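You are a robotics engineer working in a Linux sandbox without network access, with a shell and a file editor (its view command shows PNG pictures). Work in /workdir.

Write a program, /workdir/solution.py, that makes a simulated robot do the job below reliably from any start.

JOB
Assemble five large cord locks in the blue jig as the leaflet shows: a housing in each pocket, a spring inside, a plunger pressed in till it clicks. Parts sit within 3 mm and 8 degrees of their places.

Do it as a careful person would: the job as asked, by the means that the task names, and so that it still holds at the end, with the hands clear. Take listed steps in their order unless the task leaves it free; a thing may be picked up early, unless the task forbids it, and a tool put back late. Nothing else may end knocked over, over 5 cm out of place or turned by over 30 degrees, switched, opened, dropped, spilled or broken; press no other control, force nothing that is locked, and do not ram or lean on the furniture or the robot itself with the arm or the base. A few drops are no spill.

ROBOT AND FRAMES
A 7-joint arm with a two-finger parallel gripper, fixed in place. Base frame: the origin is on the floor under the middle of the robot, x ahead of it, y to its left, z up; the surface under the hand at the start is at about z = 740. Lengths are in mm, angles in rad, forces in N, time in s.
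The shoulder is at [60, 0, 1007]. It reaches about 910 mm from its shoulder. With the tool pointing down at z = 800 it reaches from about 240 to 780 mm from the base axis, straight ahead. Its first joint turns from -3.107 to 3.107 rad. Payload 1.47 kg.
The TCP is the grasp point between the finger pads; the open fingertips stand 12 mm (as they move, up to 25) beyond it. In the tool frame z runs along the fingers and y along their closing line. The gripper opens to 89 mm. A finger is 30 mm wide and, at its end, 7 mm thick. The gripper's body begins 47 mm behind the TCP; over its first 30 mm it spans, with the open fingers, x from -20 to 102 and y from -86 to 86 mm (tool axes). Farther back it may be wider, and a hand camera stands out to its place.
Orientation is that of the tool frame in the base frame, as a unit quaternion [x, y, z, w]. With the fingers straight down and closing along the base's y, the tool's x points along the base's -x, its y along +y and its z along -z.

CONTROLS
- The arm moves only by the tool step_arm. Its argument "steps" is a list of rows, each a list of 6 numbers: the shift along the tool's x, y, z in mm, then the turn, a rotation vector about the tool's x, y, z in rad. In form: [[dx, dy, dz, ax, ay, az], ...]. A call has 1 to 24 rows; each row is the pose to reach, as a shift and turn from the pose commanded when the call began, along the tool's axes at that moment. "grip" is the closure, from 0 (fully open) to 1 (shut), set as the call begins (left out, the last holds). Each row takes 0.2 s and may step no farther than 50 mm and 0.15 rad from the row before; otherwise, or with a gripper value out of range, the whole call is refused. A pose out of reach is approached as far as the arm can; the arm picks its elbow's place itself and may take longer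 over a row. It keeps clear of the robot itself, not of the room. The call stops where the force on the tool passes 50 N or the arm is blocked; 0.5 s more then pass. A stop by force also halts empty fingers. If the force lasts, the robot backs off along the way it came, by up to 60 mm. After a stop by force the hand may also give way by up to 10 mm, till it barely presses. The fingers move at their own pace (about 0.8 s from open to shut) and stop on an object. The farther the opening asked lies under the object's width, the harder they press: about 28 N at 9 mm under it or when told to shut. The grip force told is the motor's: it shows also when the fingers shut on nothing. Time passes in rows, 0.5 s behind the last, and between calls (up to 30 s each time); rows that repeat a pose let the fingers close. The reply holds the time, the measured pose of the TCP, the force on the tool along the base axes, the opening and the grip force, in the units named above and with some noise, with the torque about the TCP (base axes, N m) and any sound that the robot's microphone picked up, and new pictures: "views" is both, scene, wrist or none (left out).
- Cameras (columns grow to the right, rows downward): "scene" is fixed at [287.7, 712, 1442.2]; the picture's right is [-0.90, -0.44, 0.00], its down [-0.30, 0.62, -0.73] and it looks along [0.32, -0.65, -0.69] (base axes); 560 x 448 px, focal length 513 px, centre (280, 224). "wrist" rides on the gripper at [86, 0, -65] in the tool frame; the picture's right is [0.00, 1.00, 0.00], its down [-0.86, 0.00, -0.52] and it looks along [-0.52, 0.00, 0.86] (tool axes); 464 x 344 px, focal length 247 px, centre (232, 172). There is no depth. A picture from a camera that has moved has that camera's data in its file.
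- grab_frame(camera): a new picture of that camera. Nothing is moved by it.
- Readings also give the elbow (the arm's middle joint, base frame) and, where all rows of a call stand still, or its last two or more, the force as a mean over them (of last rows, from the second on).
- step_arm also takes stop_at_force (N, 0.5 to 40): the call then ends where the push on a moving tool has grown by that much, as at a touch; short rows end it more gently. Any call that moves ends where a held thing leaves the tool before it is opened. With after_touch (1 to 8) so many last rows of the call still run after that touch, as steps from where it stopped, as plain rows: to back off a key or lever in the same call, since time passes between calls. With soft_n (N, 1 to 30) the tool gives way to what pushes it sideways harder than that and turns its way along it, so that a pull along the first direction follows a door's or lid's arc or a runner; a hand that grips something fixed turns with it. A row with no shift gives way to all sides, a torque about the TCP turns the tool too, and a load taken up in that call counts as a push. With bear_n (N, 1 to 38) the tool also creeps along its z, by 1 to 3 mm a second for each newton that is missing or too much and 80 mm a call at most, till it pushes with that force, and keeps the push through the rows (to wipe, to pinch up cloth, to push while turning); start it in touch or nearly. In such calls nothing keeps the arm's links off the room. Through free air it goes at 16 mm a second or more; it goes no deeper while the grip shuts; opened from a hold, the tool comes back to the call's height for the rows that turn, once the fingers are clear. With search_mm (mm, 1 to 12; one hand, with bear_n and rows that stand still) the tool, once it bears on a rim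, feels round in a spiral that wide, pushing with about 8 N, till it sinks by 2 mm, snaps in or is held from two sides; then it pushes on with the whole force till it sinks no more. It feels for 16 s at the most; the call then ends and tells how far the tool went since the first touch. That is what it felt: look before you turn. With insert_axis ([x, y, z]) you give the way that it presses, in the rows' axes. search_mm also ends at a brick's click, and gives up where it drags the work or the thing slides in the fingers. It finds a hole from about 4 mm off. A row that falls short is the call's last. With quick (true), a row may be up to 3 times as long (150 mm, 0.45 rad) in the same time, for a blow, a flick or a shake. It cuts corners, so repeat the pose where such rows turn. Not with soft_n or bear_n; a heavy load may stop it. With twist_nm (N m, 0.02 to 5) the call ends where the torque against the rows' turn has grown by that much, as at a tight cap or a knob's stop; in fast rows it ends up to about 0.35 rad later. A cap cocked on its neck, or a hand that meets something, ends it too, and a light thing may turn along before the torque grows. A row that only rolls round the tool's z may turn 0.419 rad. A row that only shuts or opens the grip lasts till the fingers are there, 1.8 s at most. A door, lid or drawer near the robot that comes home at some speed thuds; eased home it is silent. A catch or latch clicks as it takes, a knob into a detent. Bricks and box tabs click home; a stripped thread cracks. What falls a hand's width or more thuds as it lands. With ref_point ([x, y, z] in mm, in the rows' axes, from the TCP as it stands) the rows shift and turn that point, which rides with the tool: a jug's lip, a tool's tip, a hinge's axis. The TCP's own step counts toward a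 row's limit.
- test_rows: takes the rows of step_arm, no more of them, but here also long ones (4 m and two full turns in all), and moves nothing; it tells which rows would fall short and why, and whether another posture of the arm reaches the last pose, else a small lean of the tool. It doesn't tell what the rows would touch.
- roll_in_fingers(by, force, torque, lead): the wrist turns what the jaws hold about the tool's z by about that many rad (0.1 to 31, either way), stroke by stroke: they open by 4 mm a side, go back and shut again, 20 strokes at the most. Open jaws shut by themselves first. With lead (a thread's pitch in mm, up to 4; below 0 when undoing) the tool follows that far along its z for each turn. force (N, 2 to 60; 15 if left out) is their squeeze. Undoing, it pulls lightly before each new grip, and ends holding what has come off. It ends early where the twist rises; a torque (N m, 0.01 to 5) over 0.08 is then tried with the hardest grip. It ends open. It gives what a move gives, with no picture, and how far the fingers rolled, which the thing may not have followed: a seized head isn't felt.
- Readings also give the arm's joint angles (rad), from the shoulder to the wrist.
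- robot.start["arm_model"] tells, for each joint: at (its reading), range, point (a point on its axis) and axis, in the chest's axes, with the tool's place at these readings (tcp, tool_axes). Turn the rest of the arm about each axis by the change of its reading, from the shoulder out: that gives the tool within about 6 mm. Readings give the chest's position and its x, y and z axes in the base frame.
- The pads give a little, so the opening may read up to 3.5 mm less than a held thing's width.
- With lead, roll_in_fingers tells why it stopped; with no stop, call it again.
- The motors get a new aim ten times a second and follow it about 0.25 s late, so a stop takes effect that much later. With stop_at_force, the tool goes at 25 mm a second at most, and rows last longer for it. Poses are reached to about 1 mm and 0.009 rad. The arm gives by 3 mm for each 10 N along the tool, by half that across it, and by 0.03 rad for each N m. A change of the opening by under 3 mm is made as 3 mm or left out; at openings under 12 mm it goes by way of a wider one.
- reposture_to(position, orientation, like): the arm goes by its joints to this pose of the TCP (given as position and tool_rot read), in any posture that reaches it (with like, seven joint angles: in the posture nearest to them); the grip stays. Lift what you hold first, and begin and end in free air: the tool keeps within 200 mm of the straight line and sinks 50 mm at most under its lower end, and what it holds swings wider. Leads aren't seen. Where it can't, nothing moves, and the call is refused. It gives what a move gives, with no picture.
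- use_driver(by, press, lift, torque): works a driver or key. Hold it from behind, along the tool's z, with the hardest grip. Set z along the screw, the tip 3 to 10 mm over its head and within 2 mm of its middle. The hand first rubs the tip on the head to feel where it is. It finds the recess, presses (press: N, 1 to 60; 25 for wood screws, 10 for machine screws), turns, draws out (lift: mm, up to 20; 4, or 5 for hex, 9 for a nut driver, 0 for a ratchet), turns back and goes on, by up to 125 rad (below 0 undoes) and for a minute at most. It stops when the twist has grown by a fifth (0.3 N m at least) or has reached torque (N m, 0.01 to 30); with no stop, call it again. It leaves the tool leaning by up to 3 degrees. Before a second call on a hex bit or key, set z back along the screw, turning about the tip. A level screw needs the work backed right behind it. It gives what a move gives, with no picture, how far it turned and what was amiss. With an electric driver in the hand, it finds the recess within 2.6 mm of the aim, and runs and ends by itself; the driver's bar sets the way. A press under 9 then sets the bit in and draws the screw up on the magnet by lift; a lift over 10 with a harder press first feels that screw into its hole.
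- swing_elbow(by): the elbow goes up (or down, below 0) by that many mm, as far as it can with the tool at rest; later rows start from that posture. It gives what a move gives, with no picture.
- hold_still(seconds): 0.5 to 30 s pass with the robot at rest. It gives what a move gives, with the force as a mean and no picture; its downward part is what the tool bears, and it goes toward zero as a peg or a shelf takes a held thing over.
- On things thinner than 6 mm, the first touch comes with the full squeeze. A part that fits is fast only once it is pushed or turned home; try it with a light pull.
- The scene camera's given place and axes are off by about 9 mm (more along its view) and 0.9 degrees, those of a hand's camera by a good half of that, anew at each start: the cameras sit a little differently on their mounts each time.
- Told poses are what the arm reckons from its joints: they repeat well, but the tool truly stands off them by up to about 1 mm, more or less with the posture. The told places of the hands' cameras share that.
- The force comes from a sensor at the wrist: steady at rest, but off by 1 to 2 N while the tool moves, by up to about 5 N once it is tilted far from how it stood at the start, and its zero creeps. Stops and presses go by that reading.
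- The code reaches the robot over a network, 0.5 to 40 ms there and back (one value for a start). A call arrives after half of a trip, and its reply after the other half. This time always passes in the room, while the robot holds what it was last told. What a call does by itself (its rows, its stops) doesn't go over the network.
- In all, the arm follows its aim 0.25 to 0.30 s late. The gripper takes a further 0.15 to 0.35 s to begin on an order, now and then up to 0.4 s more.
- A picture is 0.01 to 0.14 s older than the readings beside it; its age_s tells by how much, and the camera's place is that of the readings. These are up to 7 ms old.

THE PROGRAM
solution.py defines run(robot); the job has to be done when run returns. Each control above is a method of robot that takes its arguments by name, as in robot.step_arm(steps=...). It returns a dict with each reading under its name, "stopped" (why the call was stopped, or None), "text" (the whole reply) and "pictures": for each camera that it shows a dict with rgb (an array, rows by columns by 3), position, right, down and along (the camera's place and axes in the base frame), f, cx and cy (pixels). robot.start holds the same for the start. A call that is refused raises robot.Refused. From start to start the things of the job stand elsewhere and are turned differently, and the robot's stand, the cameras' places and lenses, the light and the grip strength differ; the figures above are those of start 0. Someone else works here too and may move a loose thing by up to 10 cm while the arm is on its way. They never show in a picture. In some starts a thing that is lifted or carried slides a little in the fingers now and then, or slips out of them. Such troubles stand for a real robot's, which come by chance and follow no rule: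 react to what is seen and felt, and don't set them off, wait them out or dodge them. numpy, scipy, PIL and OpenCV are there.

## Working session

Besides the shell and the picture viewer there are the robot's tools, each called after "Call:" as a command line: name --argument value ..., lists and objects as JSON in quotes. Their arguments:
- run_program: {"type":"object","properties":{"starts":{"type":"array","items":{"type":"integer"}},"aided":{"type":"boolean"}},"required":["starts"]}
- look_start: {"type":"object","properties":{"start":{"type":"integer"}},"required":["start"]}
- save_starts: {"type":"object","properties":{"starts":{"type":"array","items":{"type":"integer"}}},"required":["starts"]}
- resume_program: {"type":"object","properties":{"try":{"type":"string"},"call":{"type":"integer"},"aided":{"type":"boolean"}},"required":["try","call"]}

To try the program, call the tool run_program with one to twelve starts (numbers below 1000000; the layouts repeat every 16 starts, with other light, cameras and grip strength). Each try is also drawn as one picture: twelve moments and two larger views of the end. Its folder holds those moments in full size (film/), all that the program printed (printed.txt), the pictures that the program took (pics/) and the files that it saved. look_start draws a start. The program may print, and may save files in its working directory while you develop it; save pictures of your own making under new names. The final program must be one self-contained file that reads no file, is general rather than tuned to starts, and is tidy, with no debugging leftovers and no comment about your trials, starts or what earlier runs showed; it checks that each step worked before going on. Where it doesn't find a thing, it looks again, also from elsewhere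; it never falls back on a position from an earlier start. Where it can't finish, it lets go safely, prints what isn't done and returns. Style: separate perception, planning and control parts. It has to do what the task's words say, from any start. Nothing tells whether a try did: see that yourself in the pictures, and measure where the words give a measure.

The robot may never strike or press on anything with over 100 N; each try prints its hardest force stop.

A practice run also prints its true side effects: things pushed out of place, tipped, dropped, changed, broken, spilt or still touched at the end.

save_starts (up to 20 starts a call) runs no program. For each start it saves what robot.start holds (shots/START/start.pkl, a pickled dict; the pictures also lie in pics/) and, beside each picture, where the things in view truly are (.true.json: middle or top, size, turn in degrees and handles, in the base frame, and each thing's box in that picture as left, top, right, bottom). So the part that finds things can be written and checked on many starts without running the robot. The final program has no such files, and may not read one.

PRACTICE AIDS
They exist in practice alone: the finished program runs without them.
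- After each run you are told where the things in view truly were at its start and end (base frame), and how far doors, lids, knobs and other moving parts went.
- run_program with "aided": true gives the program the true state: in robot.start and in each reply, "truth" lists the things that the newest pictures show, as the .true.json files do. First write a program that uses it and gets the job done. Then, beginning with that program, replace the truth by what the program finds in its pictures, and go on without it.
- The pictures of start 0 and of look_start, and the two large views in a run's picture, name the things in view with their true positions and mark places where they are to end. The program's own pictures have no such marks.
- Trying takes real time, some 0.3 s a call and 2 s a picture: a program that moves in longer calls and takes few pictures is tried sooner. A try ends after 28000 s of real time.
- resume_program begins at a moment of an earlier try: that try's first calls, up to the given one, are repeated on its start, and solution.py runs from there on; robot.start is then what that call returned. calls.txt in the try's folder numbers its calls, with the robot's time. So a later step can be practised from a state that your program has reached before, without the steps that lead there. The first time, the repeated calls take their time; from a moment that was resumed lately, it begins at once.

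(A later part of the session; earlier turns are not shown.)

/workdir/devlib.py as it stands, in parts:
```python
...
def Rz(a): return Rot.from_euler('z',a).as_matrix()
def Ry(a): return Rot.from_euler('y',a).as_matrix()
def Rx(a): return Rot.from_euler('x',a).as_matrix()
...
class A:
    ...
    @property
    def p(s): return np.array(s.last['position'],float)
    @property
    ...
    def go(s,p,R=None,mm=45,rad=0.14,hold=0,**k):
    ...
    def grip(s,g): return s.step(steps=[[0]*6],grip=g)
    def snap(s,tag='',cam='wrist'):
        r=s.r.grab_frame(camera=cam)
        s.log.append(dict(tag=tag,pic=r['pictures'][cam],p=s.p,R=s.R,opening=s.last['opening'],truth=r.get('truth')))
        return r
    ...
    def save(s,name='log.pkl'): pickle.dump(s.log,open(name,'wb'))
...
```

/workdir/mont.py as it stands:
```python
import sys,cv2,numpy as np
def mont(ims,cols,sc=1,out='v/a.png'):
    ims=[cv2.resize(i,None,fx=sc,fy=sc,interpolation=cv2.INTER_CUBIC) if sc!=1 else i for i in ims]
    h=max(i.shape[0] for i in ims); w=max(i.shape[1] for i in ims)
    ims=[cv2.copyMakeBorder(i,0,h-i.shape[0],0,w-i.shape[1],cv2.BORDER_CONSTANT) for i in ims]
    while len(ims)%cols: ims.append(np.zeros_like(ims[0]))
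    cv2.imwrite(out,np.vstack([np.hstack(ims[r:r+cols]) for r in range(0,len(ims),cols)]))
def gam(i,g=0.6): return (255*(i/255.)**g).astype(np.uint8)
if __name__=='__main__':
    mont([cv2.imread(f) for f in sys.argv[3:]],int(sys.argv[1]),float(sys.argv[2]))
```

View /workdir/v/a.png

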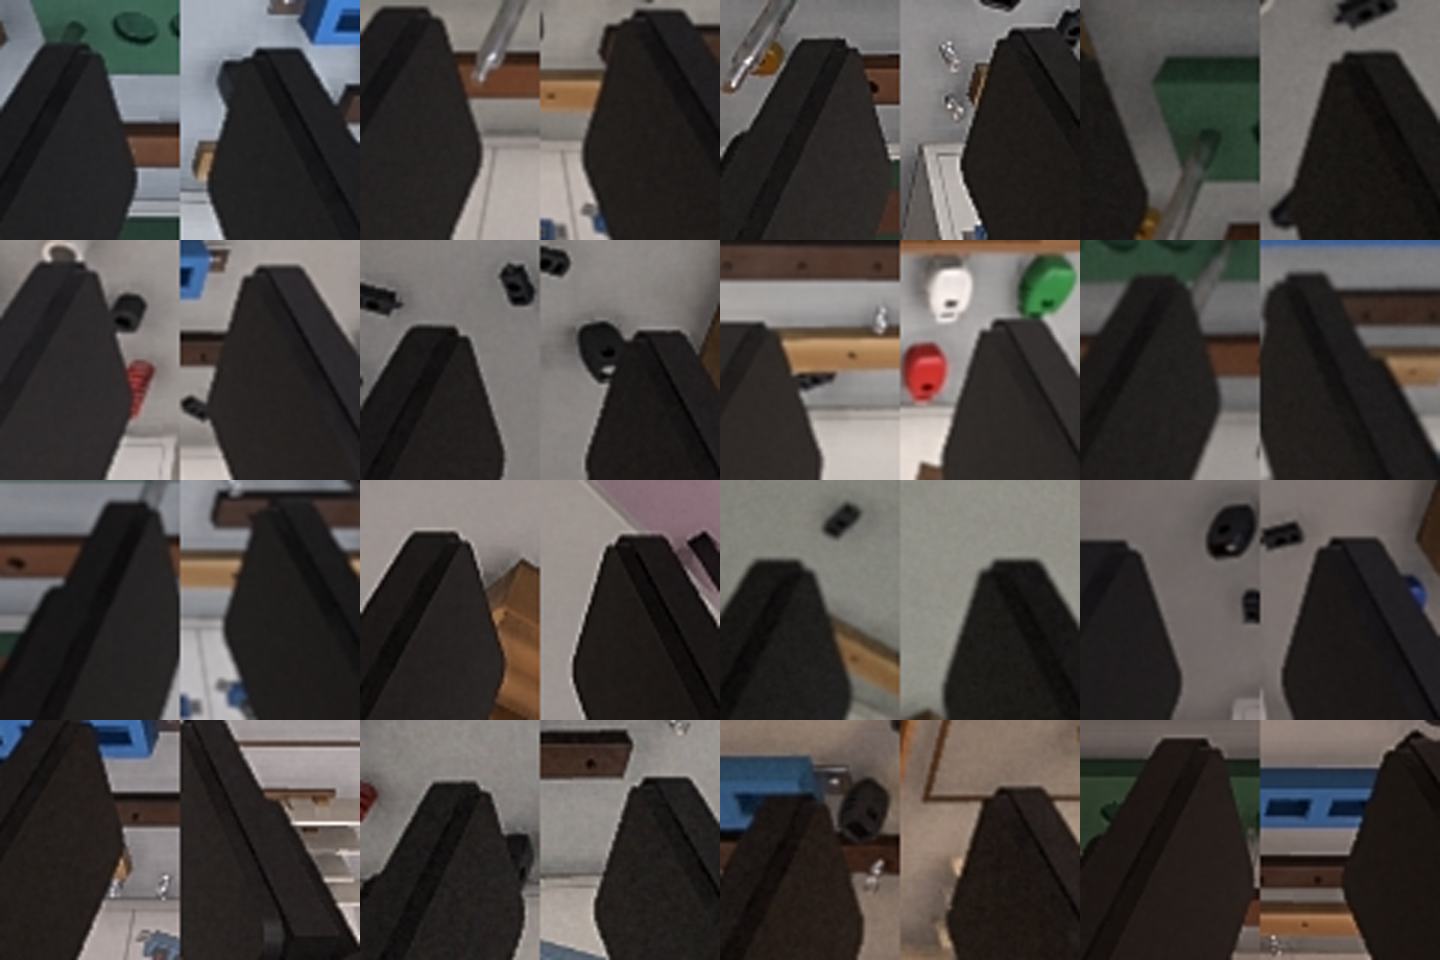

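View /workdir/v/b.png

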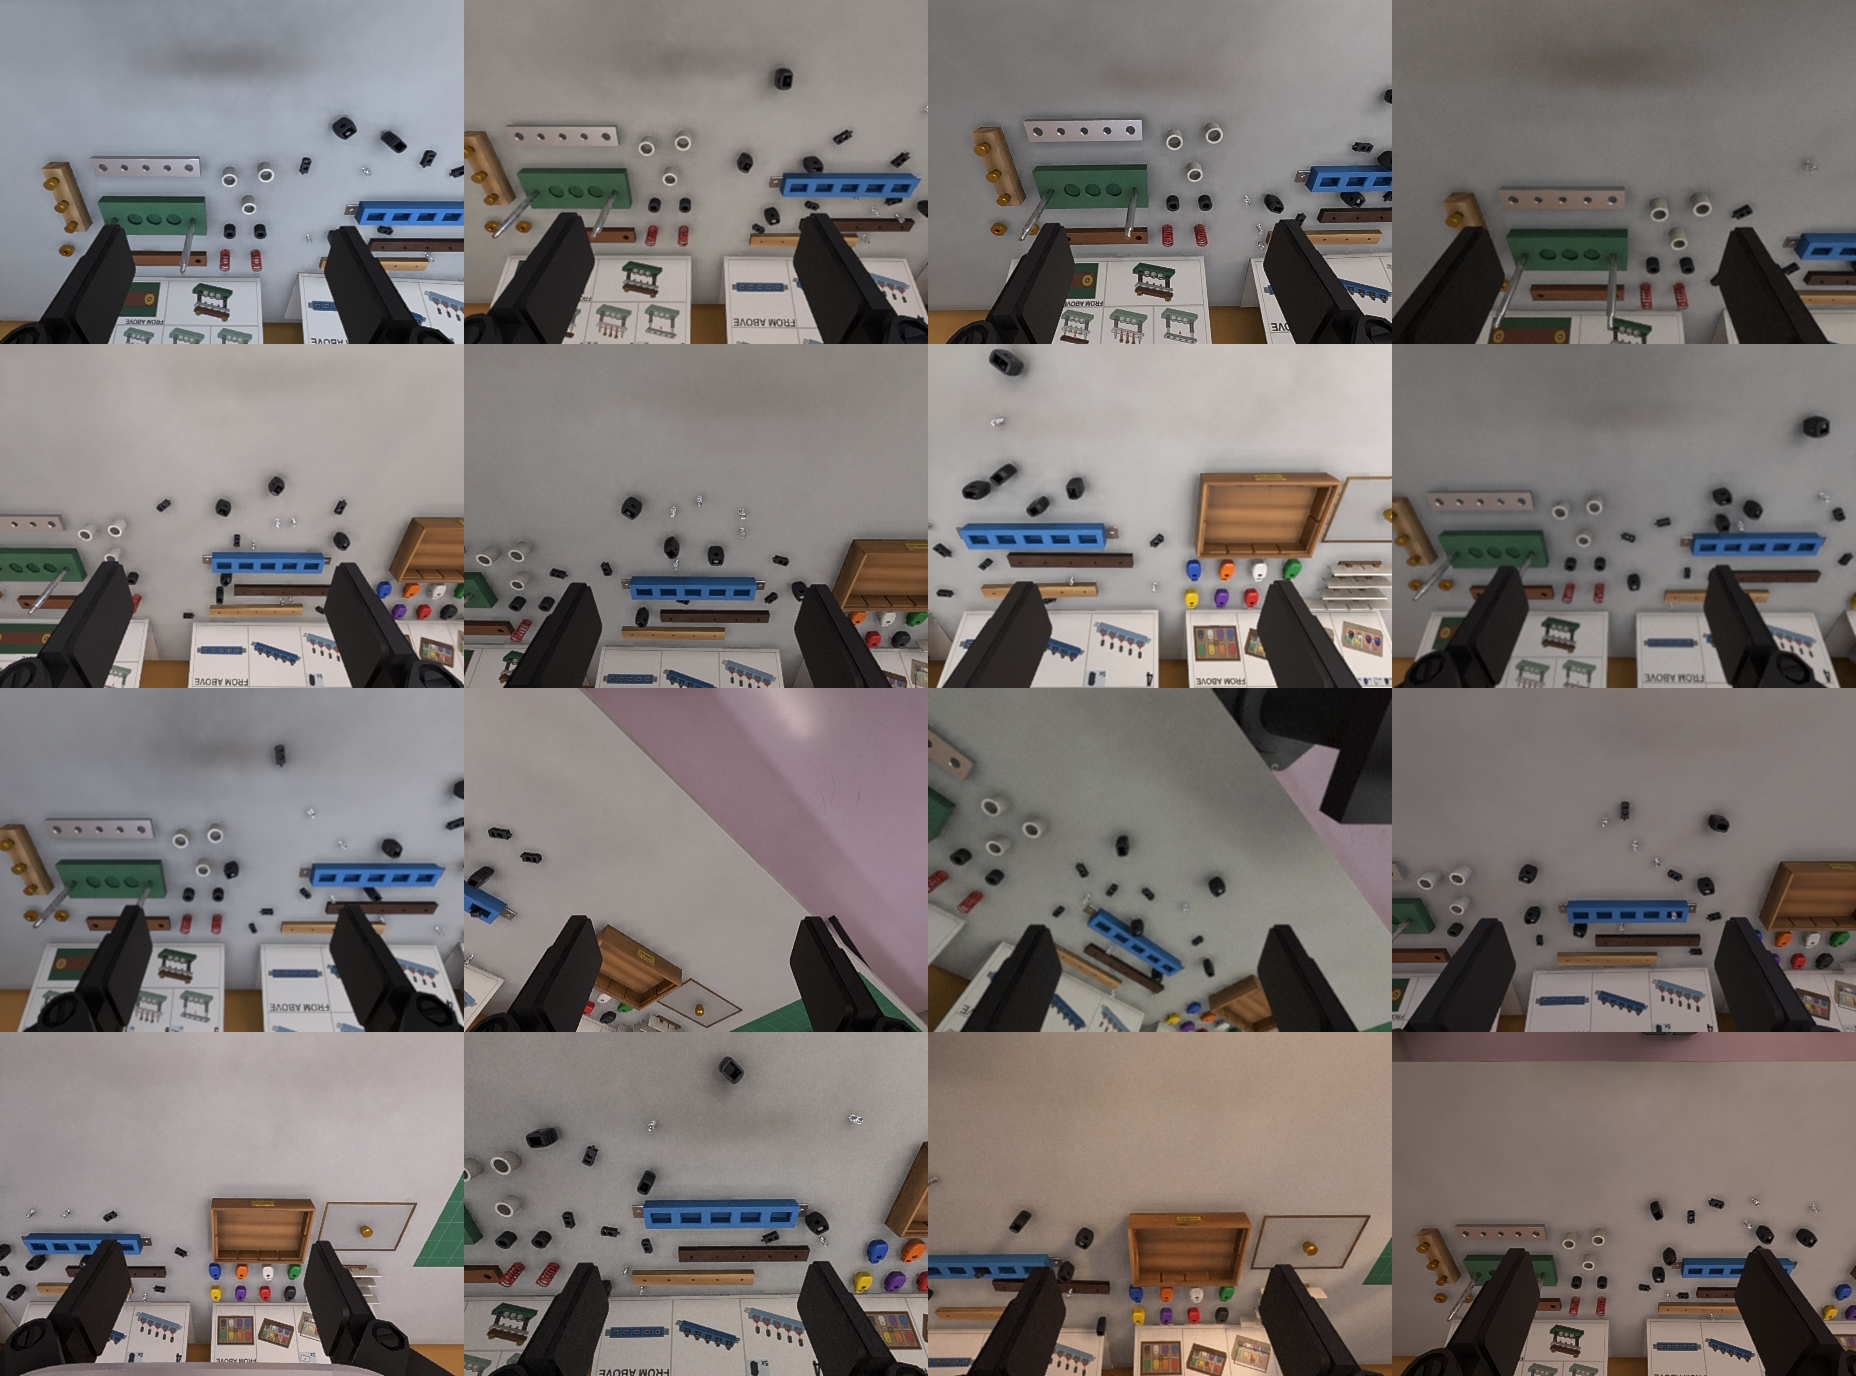

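```bash
cd /workdir
cat >> devlib.py <<'E'
def TR(yaw,tilt): return Rz(yaw)@Ry(-tilt)@np.diag([1.,-1,-1])
def look(target,dist,yaw,tilt,roll=0,off=(0,0)):
    R=Rz(yaw)@Rx(roll)@Ry(-tilt)@np.diag([1.,-1,-1])
    ax=R@(np.array([-0.516,0,0.8565])+off[0]*np.array([0,1,0])+off[1]*np.array([-.8565,0,-.516]))
    return np.array(target,float)-ax*dist-R@np.array([86,0,-65.]),R
def quat(R): return [float(v) for v in Rot.from_matrix(R).as_quat()]
E
cat > solution.py <<'E'
import sys,os
sys.path.insert(0,'/workdir')
from devlib import *
d=np.radians
def run(robot):
    a=A(robot)
    a.last=robot.reposture_to(position=[450,100,980],orientation=quat(TR(0.2,0)),like=[0.2,0,0,1.7,0,1.6,0]); print(a.last['text'])
    a.go([430,100,900],TR(0.2,0))
    for g in (0,0.2,0.4,0.6,0.7,0.8,0.9,1.0):
        a.grip(g); a.snap('finger')
    a.grip(0)
    J=[640,180,762]
    for dist,yaw,tilt,roll,off in [(200,0,31,0,(0,-.2)),(300,0,31,0,(0,-.2)),(180,0,60,0,(0,-.1)),(200,0,0,0,(0,-.1)),(220,45,20,0,(0,-.2)),(240,90,20,0,(0,-.1)),(200,135,10,0,(0,-.1)),(200,160,0,0,(0,-.1)),(220,60,20,20,(0,0)),(220,-45,20,0,(0,-.2)),(240,-90,20,0,(0,-.1)),(200,-130,10,0,(0,-.1)),(220,-30,20,-20,(0,-.1)),(150,0,31,0,(0,-.2))]:
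        p,R=look(J,dist,d(yaw),d(tilt),d(roll),off); a.go(p,R); a.snap('jig'); print(yaw,tilt,a.last['position'],a.last['joint angles'])
    def tour(tag,T,L):
        for dist,yaw,tilt,off in L:
            p,R=look(T,dist,d(yaw),d(tilt),0,off)
            if p[2]<800: print('low',p); p[2]=800
            a.go(p,R); a.snap(tag); print(tag,yaw,tilt,a.last['position'],a.last['joint angles'])
    a.go([500,280,900],TR(0,0))
    tour('housing',[484,295,765],[(125,47,31,(0,0)),(105,47,0,(0,-.4)),(120,47,-15,(0,-.4)),(110,92,0,(0,-.4)),(120,137,-15,(0,-.4)),(105,137,0,(0,-.4)),(125,137,31,(0,0)),(120,90,45,(0,0)),(110,0,10,(0,-.3))])
    a.go([520,150,880],TR(0,0))
    tour('plunger',[530,148,745],[(150,0,31,(0,0)),(115,0,0,(0,-.5)),(130,0,-15,(0,-.4)),(115,45,0,(0,-.5)),(115,90,0,(0,-.5)),(140,90,31,(0,0)),(115,-90,0,(0,-.5)),(115,-45,0,(0,-.5))])
    tour('spring',[551,52,749],[(115,-45,0,(0,-.5)),(115,-20,0,(0,-.5)),(140,0,31,(0,0)),(125,-60,-15,(0,-.4))])
    a.go([520,100,950],TR(0,0))
    a.save()
E
```

```text
(no output)
```

Call:
run_program --starts '[0]'

```text
start 0: the program ran to its end; ended at 86 s after 92 calls; force stops 0; side effects: none; picture: runs/003_start0/film.png
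truly, at the start (base frame, mm): large housing middle [492.0, 71.0, 758.0], turned 52.0 degrees; large spring middle [754.0, 102.0, 749.0], turned 151.0 degrees; large housing middle [484.0, 295.0, 758.0], turned 137.0 degrees; large spring middle [638.0, 375.0, 749.0], turned 58.0 degrees; large housing middle [588.0, 309.0, 758.0], turned 100.0 degrees; large housing middle [703.0, 27.0, 758.0], turned -2.0 degrees; large spring middle [764.0, 246.0, 749.0], turned 167.0 degrees; large housing middle [470.0, -10.0, 758.0], turned 133.0 degrees; large spring middle [551.0, 52.0, 749.0], turned -86.0 degrees; large plunger middle [575.0, 383.0, 745.0], turned -145.0 degrees; large plunger middle [544.0, -53.0, 745.0], turned -98.0 degrees; large plunger middle [690.0, 128.0, 745.0], turned 165.0 degrees; large plunger middle [553.0, 212.0, 745.0], turned -154.0 degrees; large plunger middle [530.0, 148.0, 745.0], turned -91.0 degrees; press nest middle [560.0, -180.0, 753.0], turned -90.0 degrees; press nest middle [550.0, -120.0, 753.0], turned -90.0 degrees
truly, at the end (base frame, mm): large housing middle [492.0, 71.0, 758.0], turned 52.0 degrees; large spring middle [754.0, 102.0, 749.0], turned 151.0 degrees; large housing middle [484.0, 295.0, 758.0], turned 137.0 degrees; large spring middle [638.0, 375.0, 749.0], turned 58.0 degrees; large housing middle [588.0, 309.0, 758.0], turned 100.0 degrees; large housing middle [703.0, 27.0, 758.0], turned -2.0 degrees; large housing middle [470.0, -10.0, 758.0], turned 133.0 degrees; large plunger middle [575.0, 383.0, 745.0], turned -145.0 degrees; large plunger middle [544.0, -53.0, 745.0], turned -98.0 degrees; large plunger middle [690.0, 128.0, 745.0], turned 165.0 degrees; large plunger middle [553.0, 212.0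, 745.0], turned -154.0 degrees; large plunger middle [530.0, 148.0, 745.0], turned -91.0 degrees; spring peg bar middle [730.0, 225.0, 749.0], turned -90.0 degrees; plunger holder middle [790.0, 135.0, 746.0], turned -90.0 degrees; blue sample lock middle [725.0, 459.0, 749.0], turned -83.0 degrees; press nest middle [550.0, -120.0, 753.0], turned -90.0 degrees
 20 [597.5, 221.6, 895.3] [0.346, 0.377, 0.173, 1.81, -0.515, 0.918, 1.599]
-90 20 [640.1, 217.0, 912.9] [0.445, 0.707, 0.047, 1.194, -0.344, 1.419, 2.133]
-130 10 [653.4, 194.9, 876.7] [0.333, 0.756, 0.024, 1.19, -0.101, 1.349, 2.655]
-30 20 [628.7, 237.9, 883.6] [0.44, 0.689, 0.178, 1.349, -0.602, 1.325, 1.253]
0 31 [569.2, 181.1, 812.3] [0.237, 0.323, 0.033, 2.248, -1.309, 0.152, 1.539]
low [456.6567175  265.67791942 789.98128098]
housing 47 31 [456.5, 264.7, 799.9] [-0.087, 0.276, 0.543, 2.613, -0.333, -0.215, -0.082]
housing 47 0 [437.5, 246.4, 811.7] [-0.271, 0.286, 0.848, 2.299, -0.342, 0.679, 0.012]
housing 47 -15 [451.5, 260.4, 841.6] [-0.094, 0.468, 0.787, 1.927, -0.389, 1.171, 0.07]
housing 92 0 [486.4, 228.5, 817.6] [-0.414, 0.445, 0.944, 2.149, -0.518, 0.792, -0.745]
housing 137 -15 [518.6, 262.9, 842.6] [-0.236, 0.511, 0.932, 1.988, -0.831, 0.965, -1.237]
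housing 137 0 [533.5, 248.5, 811.4] [-0.367, 0.663, 0.958, 1.932, -0.698, 0.909, -1.443]
low [513.32208058 267.6567175  789.98128098]
housing 137 31 [513.4, 267.9, 800.6] [-0.522, 0.991, 1.096, 1.761, -0.396, 1.082, -1.735]
low [484.         251.25837452 774.6873629 ]
housing 90 45 [483.8, 251.1, 799.7] [-0.929, 0.923, 1.187, 2.375, -0.175, 0.279, -1.363]
housing 0 10 [419.6, 294.3, 799.9] [0.925, 0.204, -0.211, 2.386, -0.18, 0.422, 0.88]
low [489.93631941 148.         794.97936697]
plunger 0 31 [490.3, 148.4, 799.9] [1.466, 0.525, -1.299, 2.505, -1.34, -0.337, 1.766]
plunger 0 0 [453.5, 147.5, 808.6] [0.564, 0.113, -0.202, 2.426, 0.035, 0.602, 0.335]
plunger 0 -15 [487.8, 148.6, 830.7] [0.487, 0.319, -0.197, 2.021, 0.15, 1.068, 0.202]
plunger 45 0 [476.8, 94.1, 808.8] [0.379, 0.134, -0.157, 2.391, 0.047, 0.621, -0.606]
plunger 90 0 [529.8, 72.3, 807.9] [0.234, 0.264, -0.08, 2.215, 0.033, 0.663, -1.44]
low [530.         107.92463725 784.98013257]
plunger 90 31 [530.4, 107.5, 800.4] [-0.089, 0.333, 0.138, 2.192, 0.77, 0.754, -2.142]
plunger -90 0 [530.4, 204.5, 806.4] [-0.672, 1.731, 1.799, 1.831, -1.534, 1.854, -3.06]
plunger -45 0 [530.0, 204.9, 806.5] [-0.668, 1.726, 1.798, 1.827, -1.531, 1.855, -3.06]
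spring -45 0 [529.9, 204.9, 806.5] [-0.668, 1.726, 1.798, 1.827, -1.531, 1.855, -3.06]
spring -20 0 [529.9, 204.9, 806.5] [-0.668, 1.726, 1.798, 1.827, -1.531, 1.855, -3.06]
low [510.92463725  52.         788.98013257]
spring 0 31 [529.9, 204.9, 806.5] [-0.668, 1.726, 1.798, 1.827, -1.531, 1.855, -3.06]
spring -60 -15 [529.9, 204.9, 806.5] [-0.668, 1.726, 1.798, 1.827, -1.531, 1.855, -3.06]
```

```bash
cd /workdir; grep -v '^[0-9-]' runs/003_start0/printed.txt | grep -i -E 'stop|joint' | head; grep -E '^[0-9-]' runs/003_start0/printed.txt | head -9;  tail -12 runs/003_start0/calls.txt | cut -c1-250; python3 - <<'E'
import pickle,cv2
from mont import *
L=pickle.load(open('runs/003_start0/log.pkl','rb'))
print([(i,l['tag']) for i,l in enumerate(L)][7:])
mont([gam(l['pic']['rgb'][:,:,::-1],.8) for l in L if l['tag']=='jig'],5,.6,'v/a.png')
E
```

```text
joint angles: [0.23, -0.229, 0.021, 2.244, 0.005, 1.127, 0.044]
0 31 [560.3, 180.1, 862.6] [0.291, 0.161, 0.016, 2.337, -0.941, 0.206, 1.197]
0 31 [539.0, 179.8, 961.2] [0.284, -0.12, 0.099, 2.388, -0.463, 0.4, 0.766]
0 60 [551.9, 179.7, 804.4] [0.202, 0.314, 0.255, 2.412, -2.471, 0.716, 2.768]
0 0 [638.8, 180.4, 878.4] [-0.082, 0.595, 0.496, 1.552, -0.312, 1.075, 0.49]
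45 20 [597.8, 136.5, 896.0] [-0.614, 0.279, 0.843, 2.135, -0.021, 0.52, -0.588]
90 20 [640.6, 144.8, 911.7] [-0.595, 0.634, 0.916, 1.66, -0.175, 0.993, -1.288]
135 10 [654.4, 165.9, 877.5] [-0.346, 0.85, 0.873, 1.34, -0.475, 1.29, -1.848]
160 0 [639.7, 179.2, 877.8] [-0.386, 0.773, 0.949, 1.524, -0.656, 1.19, -2.112]
60 20 [668.7, 145.0, 879.4] [-0.456, 0.822, 0.773, 1.403, -0.052, 1.134, -0.815]
81 80.6 s grab_frame
82 81.4 s step_arm
83 81.5 s grab_frame
84 82.2 s step_arm
85 82.3 s grab_frame
86 83.1 s step_arm
87 83.1 s grab_frame
88 83.9 s step_arm
89 83.9 s grab_frame
90 84.7 s step_arm
91 84.7 s grab_frame
92 85.5 s step_arm
[(7, 'finger'), (8, 'jig'), (9, 'jig'), (10, 'jig'), (11, 'jig'), (12, 'jig'), (13, 'jig'), (14, 'jig'), (15, 'jig'), (16, 'jig'), (17, 'jig'), (18, 'jig'), (19, 'jig'), (20, 'jig'), (21, 'jig'), (22, 'housing'), (23, 'housing'), (24, 'housing'), (25, 'housing'), (26, 'housing'), (27, 'housing'), (28, 'housing'), (29, 'housing'), (30, 'housing'), (31, 'plunger'), (32, 'plunger'), (33, 'plunger'), (34, 'plunger'), (35, 'plunger'), (36, 'plunger'), (37, 'plunger'), (38, 'plunger'), (39, 'spring'), (40, 'spring'), (41, 'spring'), (42, 'spring')]
```

View /workdir/v/a.png

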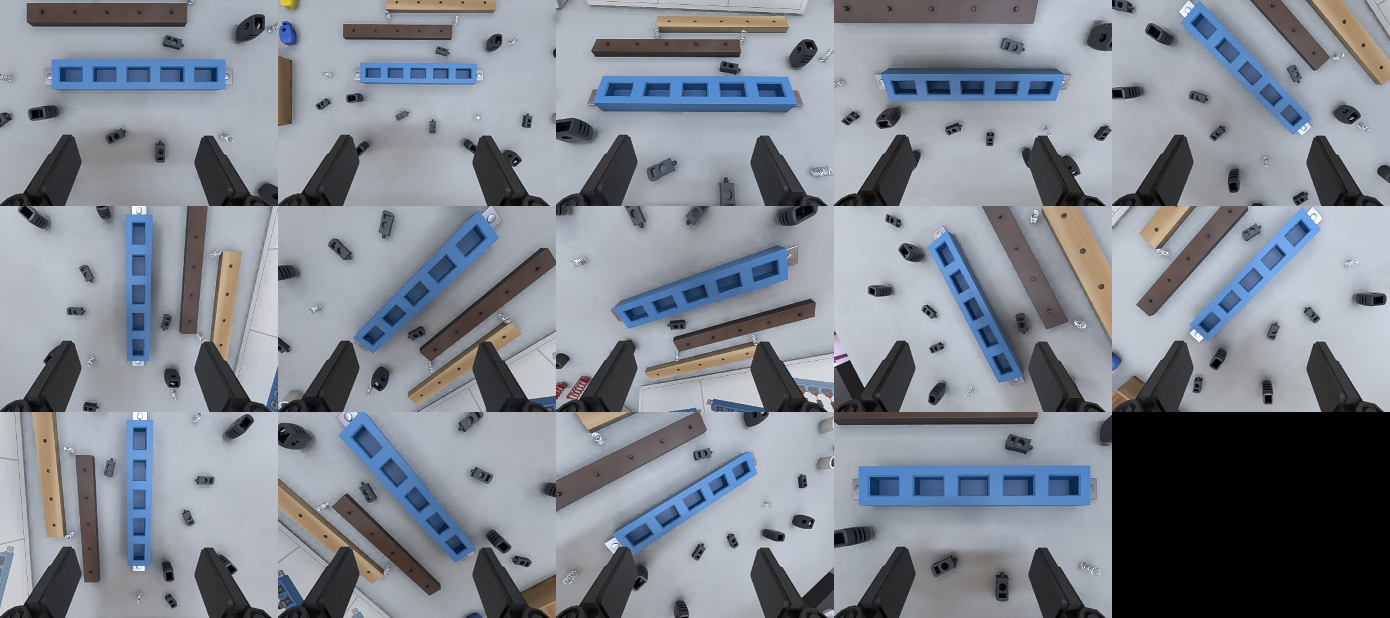

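```bash
cd /workdir; python3 - <<'E'
import pickle,cv2
from mont import *
L=pickle.load(open('runs/003_start0/log.pkl','rb'))
g=lambda i:L[i]['pic']['rgb'][:,:,::-1]
mont([g(21)[80:170,20:250],g(10)[110:200,40:270]],1,5,'v/a.png')
mont([gam(g(i)[20:220,152:312],.5) for i in range(22,31)]+[gam(g(i)[0:200,152:312],.5) for i in (31,32,33,34,35,36)],5,2,'v/b.png')
E
```

```text
(no output)
```

View /workdir/v/a.png

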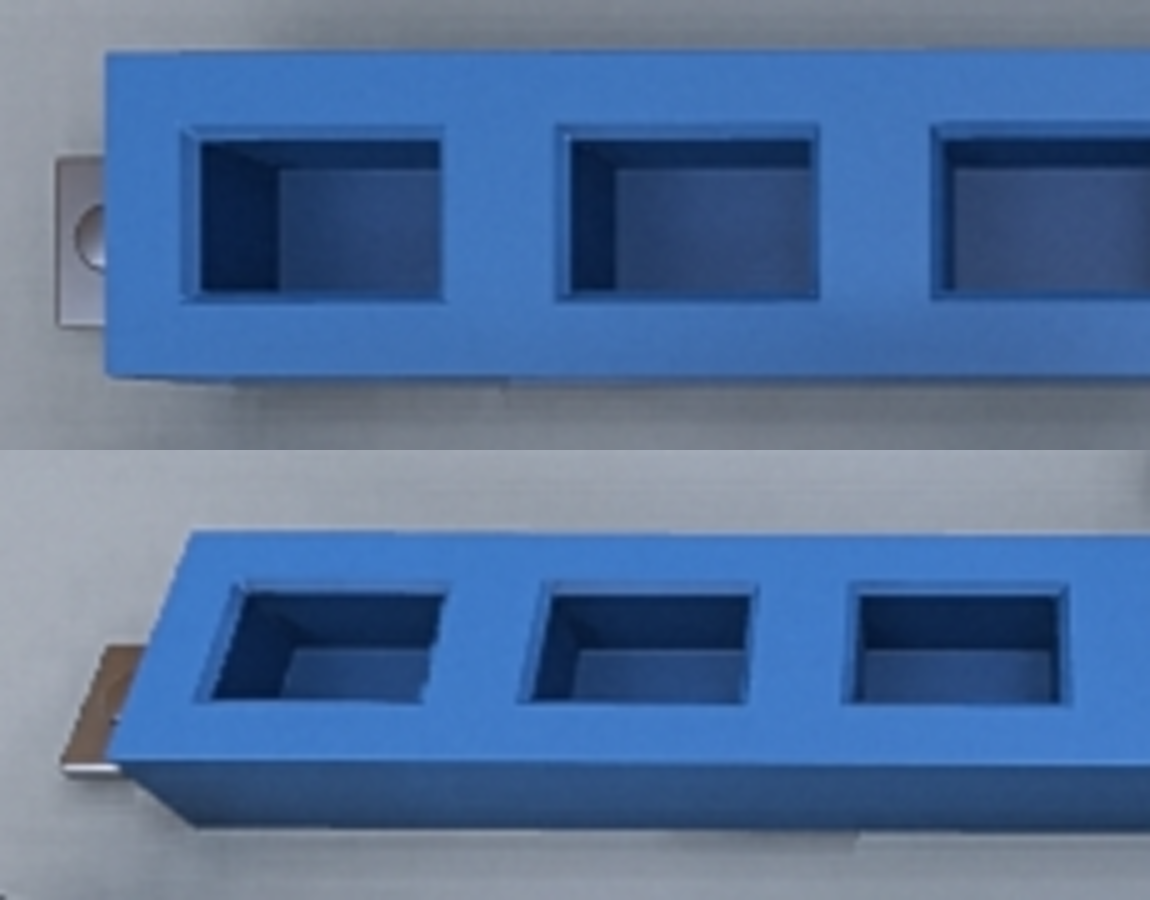

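View /workdir/v/b.png

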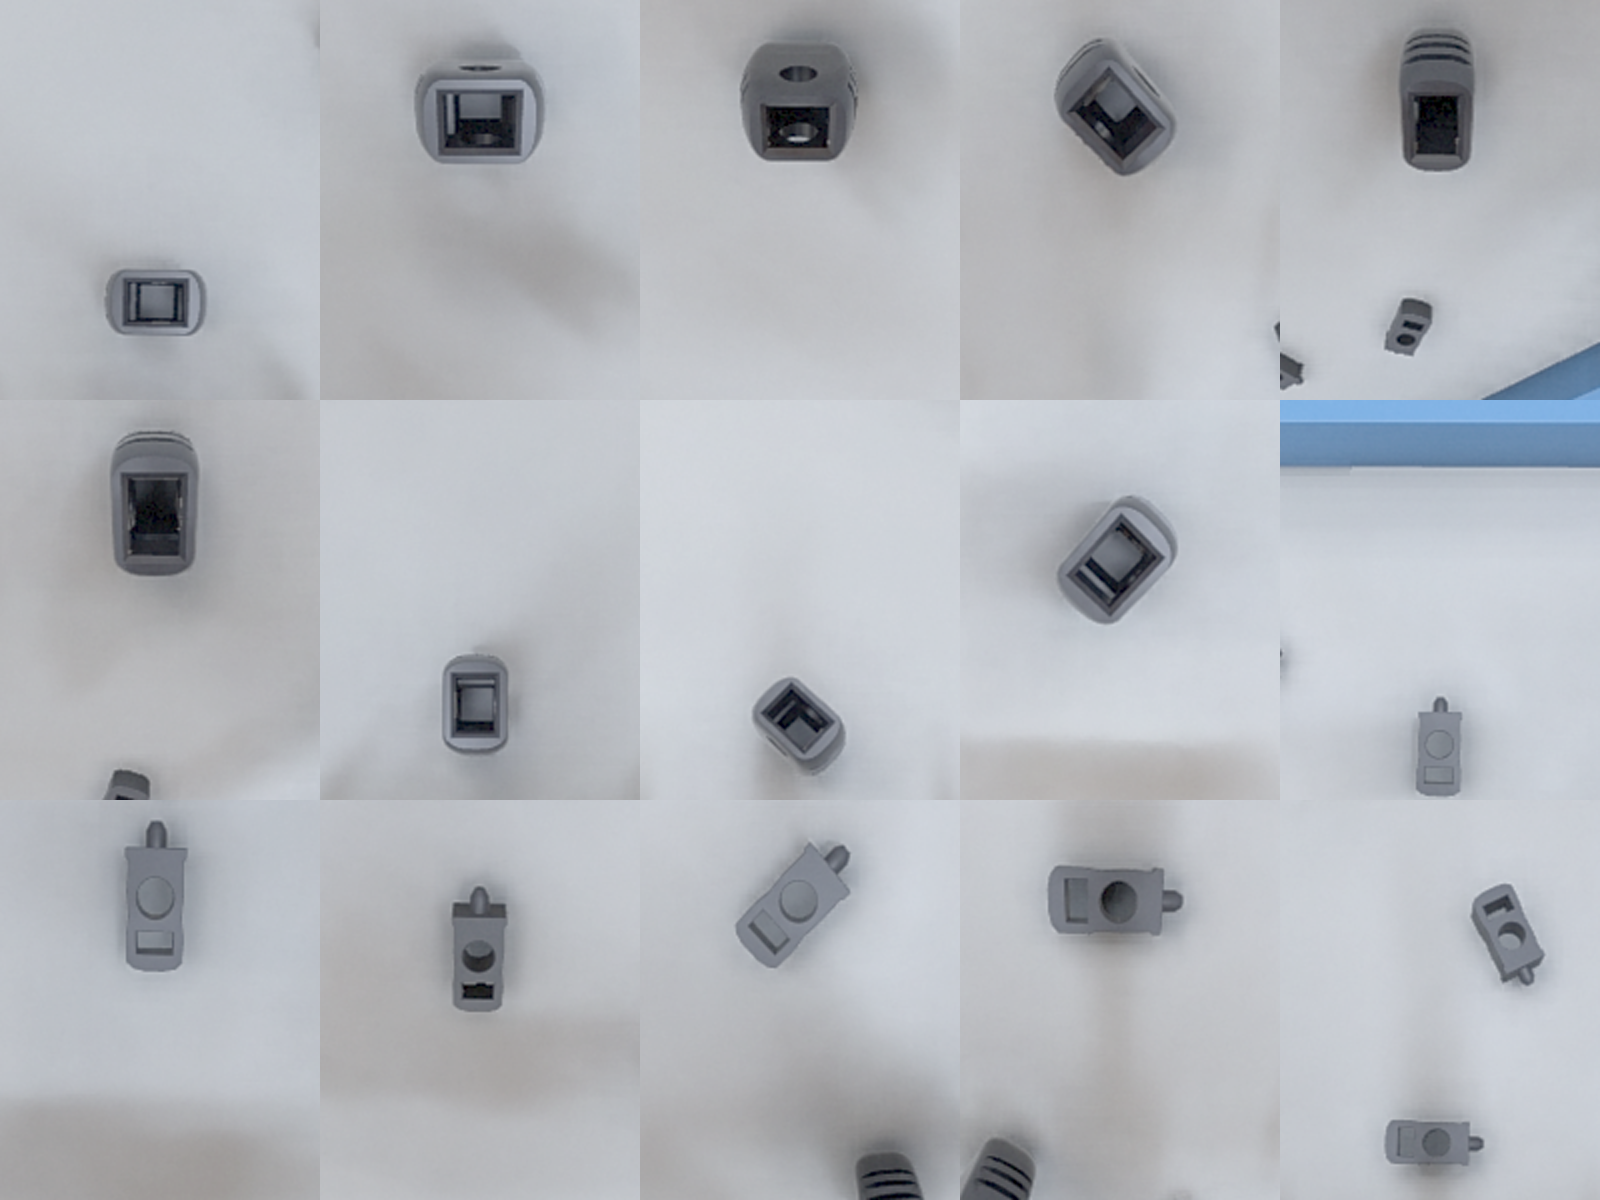

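```bash
cd /workdir; cat > fitlib.py <<'E'
import numpy as np,cv2,pickle
from scipy.spatial.transform import Rotation as Rot
from scipy.optimize import least_squares
from devlib import Rz,Ry,Rx,TR
C0=np.array([[0,-.8565,-.5161],[1,0,0],[0,-.5161,.8565]]); C0=Rot.from_matrix(C0).as_matrix()
T0=np.array([86.,0,-65])
class V:
    def __init__(s,l,told=True):
        p=l['pic']; s.rgb=p['rgb']; s.f=p['f']; s.c=np.array([p['cx']-.5,p['cy']-.5]); s.p=l['p']; s.R=l['R']; s.op=l['opening']
        s.tp=np.array(p['position']); s.tR=Rot.from_matrix(np.c_[p['right'],p['down'],p['along']]).as_matrix()
        s.img=s.rgb.astype(np.float32)
    def cam(s,m):
        # m: offset from told camera, in the camera frame
        return s.tp+s.tR@m[:3], s.tR@Rot.from_rotvec(m[3:6]).as_matrix()
    def proj(s,X,m):
        p,R=s.cam(m); q=(X-p)@R
        return q[...,:2]/q[...,2:]*s.f+s.c
def find_edges(img,uv,n,pol,r):
    t=np.arange(-r-1,r+1.01,0.5,dtype=np.float32)
    tg=np.c_[-n[:,1],n[:,0]]
    P=0
    for k in (-1,0,1):
        q=(uv+k*tg)[:,None,:]+n[:,None,:]*t[None,:,None]
        P=P+cv2.remap(img,q[...,0].astype(np.float32),q[...,1].astype(np.float32),cv2.INTER_CUBIC,borderMode=cv2.BORDER_REPLICATE)/3
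    g=(P[:,2:]-P[:,:-2])*np.asarray(pol).reshape(-1,1); t=t[1:-1]
    w=np.exp(-.5*(t/(r*.9))**2)
    pk=(g[:,1:-1]>=g[:,2:])&(g[:,1:-1]>g[:,:-2])
    sc=np.where(pk,g[:,1:-1]*w[1:-1],-1e9)
    k=sc.argmax(1)+1; i=np.arange(len(k))
    a,b,c=g[i,k-1],g[i,k],g[i,k+1]
    d=t[k]+.5*.5*(a-c)/np.minimum(a-2*b+c,-1e-6)
    st=np.where(sc.max(1)>0,b,0)
    h,w_=img.shape
    st[(uv[:,0]<r+2)|(uv[:,0]>w_-r-3)|(uv[:,1]<r+2)|(uv[:,1]>h-r-3)]=0
    return uv+n*np.clip(d,-r,r)[:,None],st
E
cat > fitjig.py <<'E'
from fitlib import *
import sys
def jig_samples(v,m,g,pose):
    """returns function index descriptors: each sample = coefficients on dims"""
    L,W,H,pitch,a,b,ch=g
    p,_=v.cam(m); c=Rz(pose[2]).T@(p-np.array([pose[0],pose[1],pose[3]]))
    S=[]  # (coef matrix 3x7, tangent, outward, kind)
    def add(co,tan,out,kind): S.append((co,tan,out,kind))
    for ax in (0,1):
        for sg in (-1,1):
            vis=sg*c[ax]>g[ax]/2
            for u in np.linspace(-.46,.46,40 if ax==1 else 7):
                for low in ((0,1) if vis else (0,)):
                    if low and ax==0: continue
                    co=np.zeros((3,7)); co[ax,ax]=sg/2; co[1-ax,1-ax]=u; co[2,2]=-low
                    out=np.zeros(3); out[ax]=sg
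                    if vis and not low:
                        if (sg*c[ax]-g[ax]/2)/c[2]<.2: continue
                        add(co,np.eye(3)[1-ax],out,1)
                    else:
                        if low and (sg*c[ax]-g[ax]/2)/c[2]<.2: continue
                        add(co,np.eye(3)[1-ax],out,0)
            for k in range(-2,3):
                for u in np.linspace(-.35,.35,5):
                    co=np.zeros((3,7)); co[ax,4+ax]=sg/2; co[1-ax,5-ax]=u; co[0,3]=k; co[2,6]=-1
                    X=co@g; lean=sg*(c[ax]-X[ax])/c[2]
                    if lean>-.15: continue
                    out=np.zeros(3); out[ax]=-sg
                    add(co,np.eye(3)[1-ax],out,2)
    return [np.array(x) for x in zip(*S)]
def world(co,g,pose): return (co@g)@Rz(pose[2]).T+np.array([pose[0],pose[1],pose[3]])
def measure(v,m,g,pose,r):
    co,tan,out,kind=jig_samples(v,m,g,pose)
    X=world(co,g,pose); R=Rz(pose[2])
    uv=v.proj(X,m); t=v.proj(X+tan@R.T,m)-uv; o=v.proj(X+out@R.T,m)-uv
    n=np.c_[-t[:,1],t[:,0]]; n/=np.linalg.norm(n,axis=1)[:,None]; n*=np.sign((n*o).sum(1))[:,None]
    blue=v.img[...,2]-v.img[...,0]
    q0,s0=find_edges(blue,uv,n,-np.ones(len(uv)),r); q1,s1=find_edges(v.img[...,2].copy(),uv,n,-np.ones(len(uv)),r)
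    q=np.where((kind==0)[:,None],q0,q1); s=np.where(kind==0,s0,s1)
    ok=(s>8)&(uv[:,1]<215)
    return co[ok],n[ok],q[ok],kind[ok]
def fit(Vs,free_dims=True,g=np.array([230,38,22,44,29.5,18.5,1.5]),pose=np.array([640,180,np.pi/2,762.]),radii=(10,8,6,4,3,2,2)):
    m=np.zeros(6)
    for r in radii:
        M=[measure(v,m,g,pose,r) for v in Vs]
        def res(x):
            gg=x[10:] if free_dims else g
            return np.concatenate([((v.proj(world(co,gg,x[6:10]),x[:6])-q)*n).sum(1) for v,(co,n,q,k) in zip(Vs,M)])
        x=np.r_[m,pose,g] if free_dims else np.r_[m,pose]
        s=least_squares(res,x,loss='cauchy',f_scale=r/4,x_scale='jac'); x=s.x
        m,pose=x[:6],x[6:10]
        if free_dims: g=x[10:]
    print('med',np.median(abs(s.fun)).round(3),'m',m[:3].round(2),np.degrees(m[3:]).round(2),'pose',pose.round(3),'g',g.round(2))
    return m,pose,g,M
if __name__=='__main__':
    L=pickle.load(open(sys.argv[1],'rb')); Vs=[V(l) for l in L if l['tag']=='jig']
    m,pose,g,M=fit(Vs)
    for v,(co,n,q,k) in zip(Vs,M):
        f=lambda x:((v.proj(world(co,g,pose+np.r_[x[0],x[1],x[3],x[2]]),m)-q)*n).sum(1)
        s=least_squares(f,np.zeros(4),loss='cauchy',f_scale=.5,x_scale='jac'); print(s.x[:3].round(2),np.degrees(s.x[3]).round(2),np.median(abs(s.fun)).round(2),[np.median(s.fun[k==j]).round(2) for j in range(3) if (k==j).any()])
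    pickle.dump((m,pose,g),open('cal0.pkl','wb'))
E
time python3 fitjig.py runs/003_start0/log.pkl
```

```text
med 0.167 m [ 1.84 -0.49 -0.52] [-0.15 -0.36 -0.15] pose [640.232 181.235   1.567 762.642] g [235.37  39.86  21.67  46.12  29.78  19.47   2.05]
[ 0.15  0.18 -0.2 ] -0.02 0.1 [np.float64(-0.07), np.float64(-0.08)]
[-0.12 -0.01 -0.11] 0.04 0.08 [np.float64(0.0), np.float64(-0.0)]
[ 0.19 -0.2  -0.41] 0.03 0.13 [np.float64(0.1), np.float64(0.06), np.float64(0.09)]
[-0.13 -0.16  0.21] -0.03 0.13 [np.float64(0.01), np.float64(0.17), np.float64(0.02)]
[ 0.01 -0.14 -0.38] -0.05 0.04 [np.float64(0.01), np.float64(-0.05)]
[0.14 0.16 0.26] -0.0 0.06 [np.float64(-0.01), np.float64(0.01)]
[0.16 0.01 0.3 ] 0.03 0.1 [np.float64(-0.09), np.float64(-0.12)]
[-0.13  0.16 -0.14] -0.03 0.08 [np.float64(0.05), np.float64(0.04), np.float64(0.03)]
[-0.3   0.73 -0.63] 0.02 0.06 [np.float64(-0.02), np.float64(0.04), np.float64(-0.08)]
[ 0.13  0.25 -0.07] 0.05 0.05 [np.float64(0.01), np.float64(-0.04)]
[ 0.21  0.01 -0.42] -0.06 0.09 [np.float64(0.0), np.float64(-0.1)]
[ 0.05 -0.11  0.3 ] -0.01 0.1 [np.float64(-0.1), np.float64(-0.11)]
[ 0.05 -0.43  0.11] 0.06 0.07 [np.float64(-0.05), np.float64(-0.05)]
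[ 0.06 -0.16 -0.06] -0.04 0.08 [np.float64(0.01), np.float64(0.05)]
real	0m3.289s
user	0m3.771s
sys	0m0.821s
```

```bash
cd /workdir; cat >> fitlib.py <<'E'
def hull_samples(uvs,step=2.0):
    """uvs: list of projected vertex arrays (convex pieces). returns i,j,w,n with global indices"""
    H=[cv2.convexHull(u.astype(np.float32),returnPoints=False)[:,0] for u in uvs]
    off=np.cumsum([0]+[len(u) for u in uvs]); out=[]
    for k,(u,h) in enumerate(zip(uvs,H)):
        P=u[h]; Q=np.roll(P,-1,0); ln=np.linalg.norm(Q-P,axis=1); cs=np.r_[0,np.cumsum(ln)]
        s=np.arange(step/2,cs[-1],step); e=np.searchsorted(cs,s,side='right')-1; w=(s-cs[e])/ln[e]
        pt=P[e]+(Q-P)[e]*w[:,None]; t=(Q-P)[e]/ln[e,None]; n=np.c_[t[:,1],-t[:,0]]
        n*=np.sign(((pt-P.mean(0))*n).sum(1))[:,None]
        ok=np.ones(len(s),bool)
        for k2,(u2,h2) in enumerate(zip(uvs,H)):
            if k2!=k:
                c=u2[h2].astype(np.float32)
                ok&=np.array([cv2.pointPolygonTest(c,tuple(map(float,p)),False)<0 for p in pt+n*1.0])
        out.append((h[e][ok]+off[k],np.roll(h,-1)[e][ok]+off[k],w[ok],n[ok]))
    return [np.concatenate(x) for x in zip(*out)]
def fit_sil(items,x,model,radii,prior=None,minst=12,draw=None):
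    """model(x,item)-> list of projected vertex arrays"""
    for r in radii:
        M=[]
        for it in items:
            v=it[0]; U=model(x,it); i,j,w,n=hull_samples(U); U=np.vstack(U); uv=U[i]*(1-w[:,None])+U[j]*w[:,None]
            q,s=find_edges(v.img.max(2),uv,n,np.ones(len(uv)),r); ok=s>minst
            M.append((i[ok],j[ok],w[ok,None],n[ok],q[ok]))
        def res(x):
            o=[]
            for it,(i,j,w,n,q) in zip(items,M):
                U=np.vstack(model(x,it)); o.append(((U[i]*(1-w)+U[j]*w-q)*n).sum(1))
            if prior: o.append(prior(x))
            return np.concatenate(o)
        s=least_squares(res,x,loss='cauchy',f_scale=r/4,x_scale='jac',max_nfev=12); x=s.x
    print('med',np.median(abs(s.fun)).round(3))
    return x
def overlay(items,x,model,half=50,sc=3):
    from mont import gam
    ims=[]
    for it in items:
        U=model(x,it); i,j,w,n=hull_samples(U,1.5); U=np.vstack(U); uv=U[i]*(1-w[:,None])+U[j]*w[:,None]
        im=cv2.resize(gam(it[0].rgb[:,:,::-1]),None,fx=sc,fy=sc,interpolation=cv2.INTER_CUBIC)
        for p in ((uv+.5)*sc-.5).round().astype(int): cv2.circle(im,tuple(map(int,p)),0,(0,0,255),-1)
        if half:
            im=cv2.copyMakeBorder(im,*[half*sc]*4,cv2.BORDER_CONSTANT); c=(U.mean(0)*sc).astype(int)+half*sc
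            im=im[c[1]-half*sc:c[1]+half*sc,c[0]-half*sc:c[0]+half*sc]
        ims.append(im)
    return ims
E
cat > fitparts.py <<'E'
from fitlib import *
from mont import *
np.set_printoptions(suppress=True,linewidth=200)
m,pose,g=pickle.load(open('cal0.pkl','rb'))
L=pickle.load(open('runs/003_start0/log.pkl','rb')); L2=pickle.load(open('runs/002_start0/log.pkl','rb'))
Z=np.array([0,3,8,14,20,26,32,36.])
def hous(s):
    t=np.arange(32)*np.pi/16; e=2/s[16]
    c=np.sign(np.cos(t))*abs(np.cos(t))**e; d=np.sign(np.sin(t))*abs(np.sin(t))**e
    return np.vstack([np.c_[s[k]*c,s[8+k]*d,np.full(32,z)] for k,z in enumerate(Z)])
items=[(V(L[i]),0) for i in range(22,31)]+[(V(L2[i]),1) for i in (10,11,12,13)]+[(V(L2[i]),2) for i in (3,)]+[(V(L[10]),2)]
items=[it+(k,) for k,it in enumerate(items)]
P=np.array([[484,296,137],[492,72,52],[588,310,100.]]); P[:,2]=np.radians(P[:,2])
x=np.r_[11,12.5,14,14.5,14.5,14,13,11.5,7,8,8.8,9,9,9,8.6,8,4,P.ravel(),np.zeros(3*len(items))]
def model(x,it):
    v,k,i=it; p=x[17+3*k:20+3*k]
    return [v.proj(hous(x)@Rz(p[2]).T+[p[0],p[1],740.5]+x[26+3*i:29+3*i],m)]
x=fit_sil(items,x,model,(5,3,2,2),lambda x:np.r_[x[26:]*1.0,np.diff(x[:8],3)*.3,np.diff(x[8:16],3)*.3])
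print(x[:17].round(2),x[17:26].round(2))
ims=overlay(items,x,model,45,3)[1:]
def box(x0,x1,y,z0,z1): return np.array([[a,b,c] for a in (x0,x1) for b in (-y,y) for c in (z0,z1)])
def plun(s):
    Lb,w,t,ear,el,sl,sr,tip,hc,hw=s[:10]
    body=np.array([[a,sg*b,c] for a,b in ((0,hw),(hc*.4,(hw+w)/2+.3*(w-hw)),(hc,w),(Lb,w)) for sg in (-1,1) for c in (0,t)])
    e=np.array([[a,sg*b,c] for a,b in ((Lb-el,w),(Lb-.5,ear),(Lb,ear)) for sg in (-1,1) for c in (0,t)])
    an=np.arange(12)*np.pi/6
    st=np.vstack([np.c_[np.full(12,a),r*np.cos(an),t/2+r*np.sin(an)] for a,r in ((Lb-1,sr),(Lb+sl-2,sr),(Lb+sl,tip))])
    return [body,e,st]
items=[(V(L[i]),0,k) for k,i in enumerate(range(31,38))]+[(V(L2[12]),0,7),(V(L2[4]),0,8)]
x=np.r_[26,6.8,9,7.5,3,5.5,2.4,1.3,2,4,515,149,0,np.zeros(27)]
def model(x,it):
    v,k,i=it; p=x[10:13]
    return [v.proj(q@Rz(p[2]).T+[p[0],p[1],740.5]+x[13+3*i:16+3*i],m) for q in plun(x)]
x=fit_sil(items,x,model,(5,4,3,2,2),lambda x:x[13:]*1.0)
print(x[:13].round(2))
mont(ims+overlay(items,x,model,45,3)[1:8],7,1,'v/a.png')
E
time python3 fitparts.py
```

```text
med 0.216
[ 8.58 10.81 12.95 13.86 14.04 13.65 11.98 10.53  6.07  7.91  8.43  8.85  8.89  8.98  8.56  7.46  4.38] [484.41 296.13   2.38 491.99  72.25   0.91 588.25 309.62   1.78]
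med 0.172
[ 26.02   6.55   8.49   6.79   2.57   4.88   2.34   1.24   2.12   2.58 514.64 149.57  -0.02]
real	0m16.070s
user	0m20.399s
sys	0m1.534s
```

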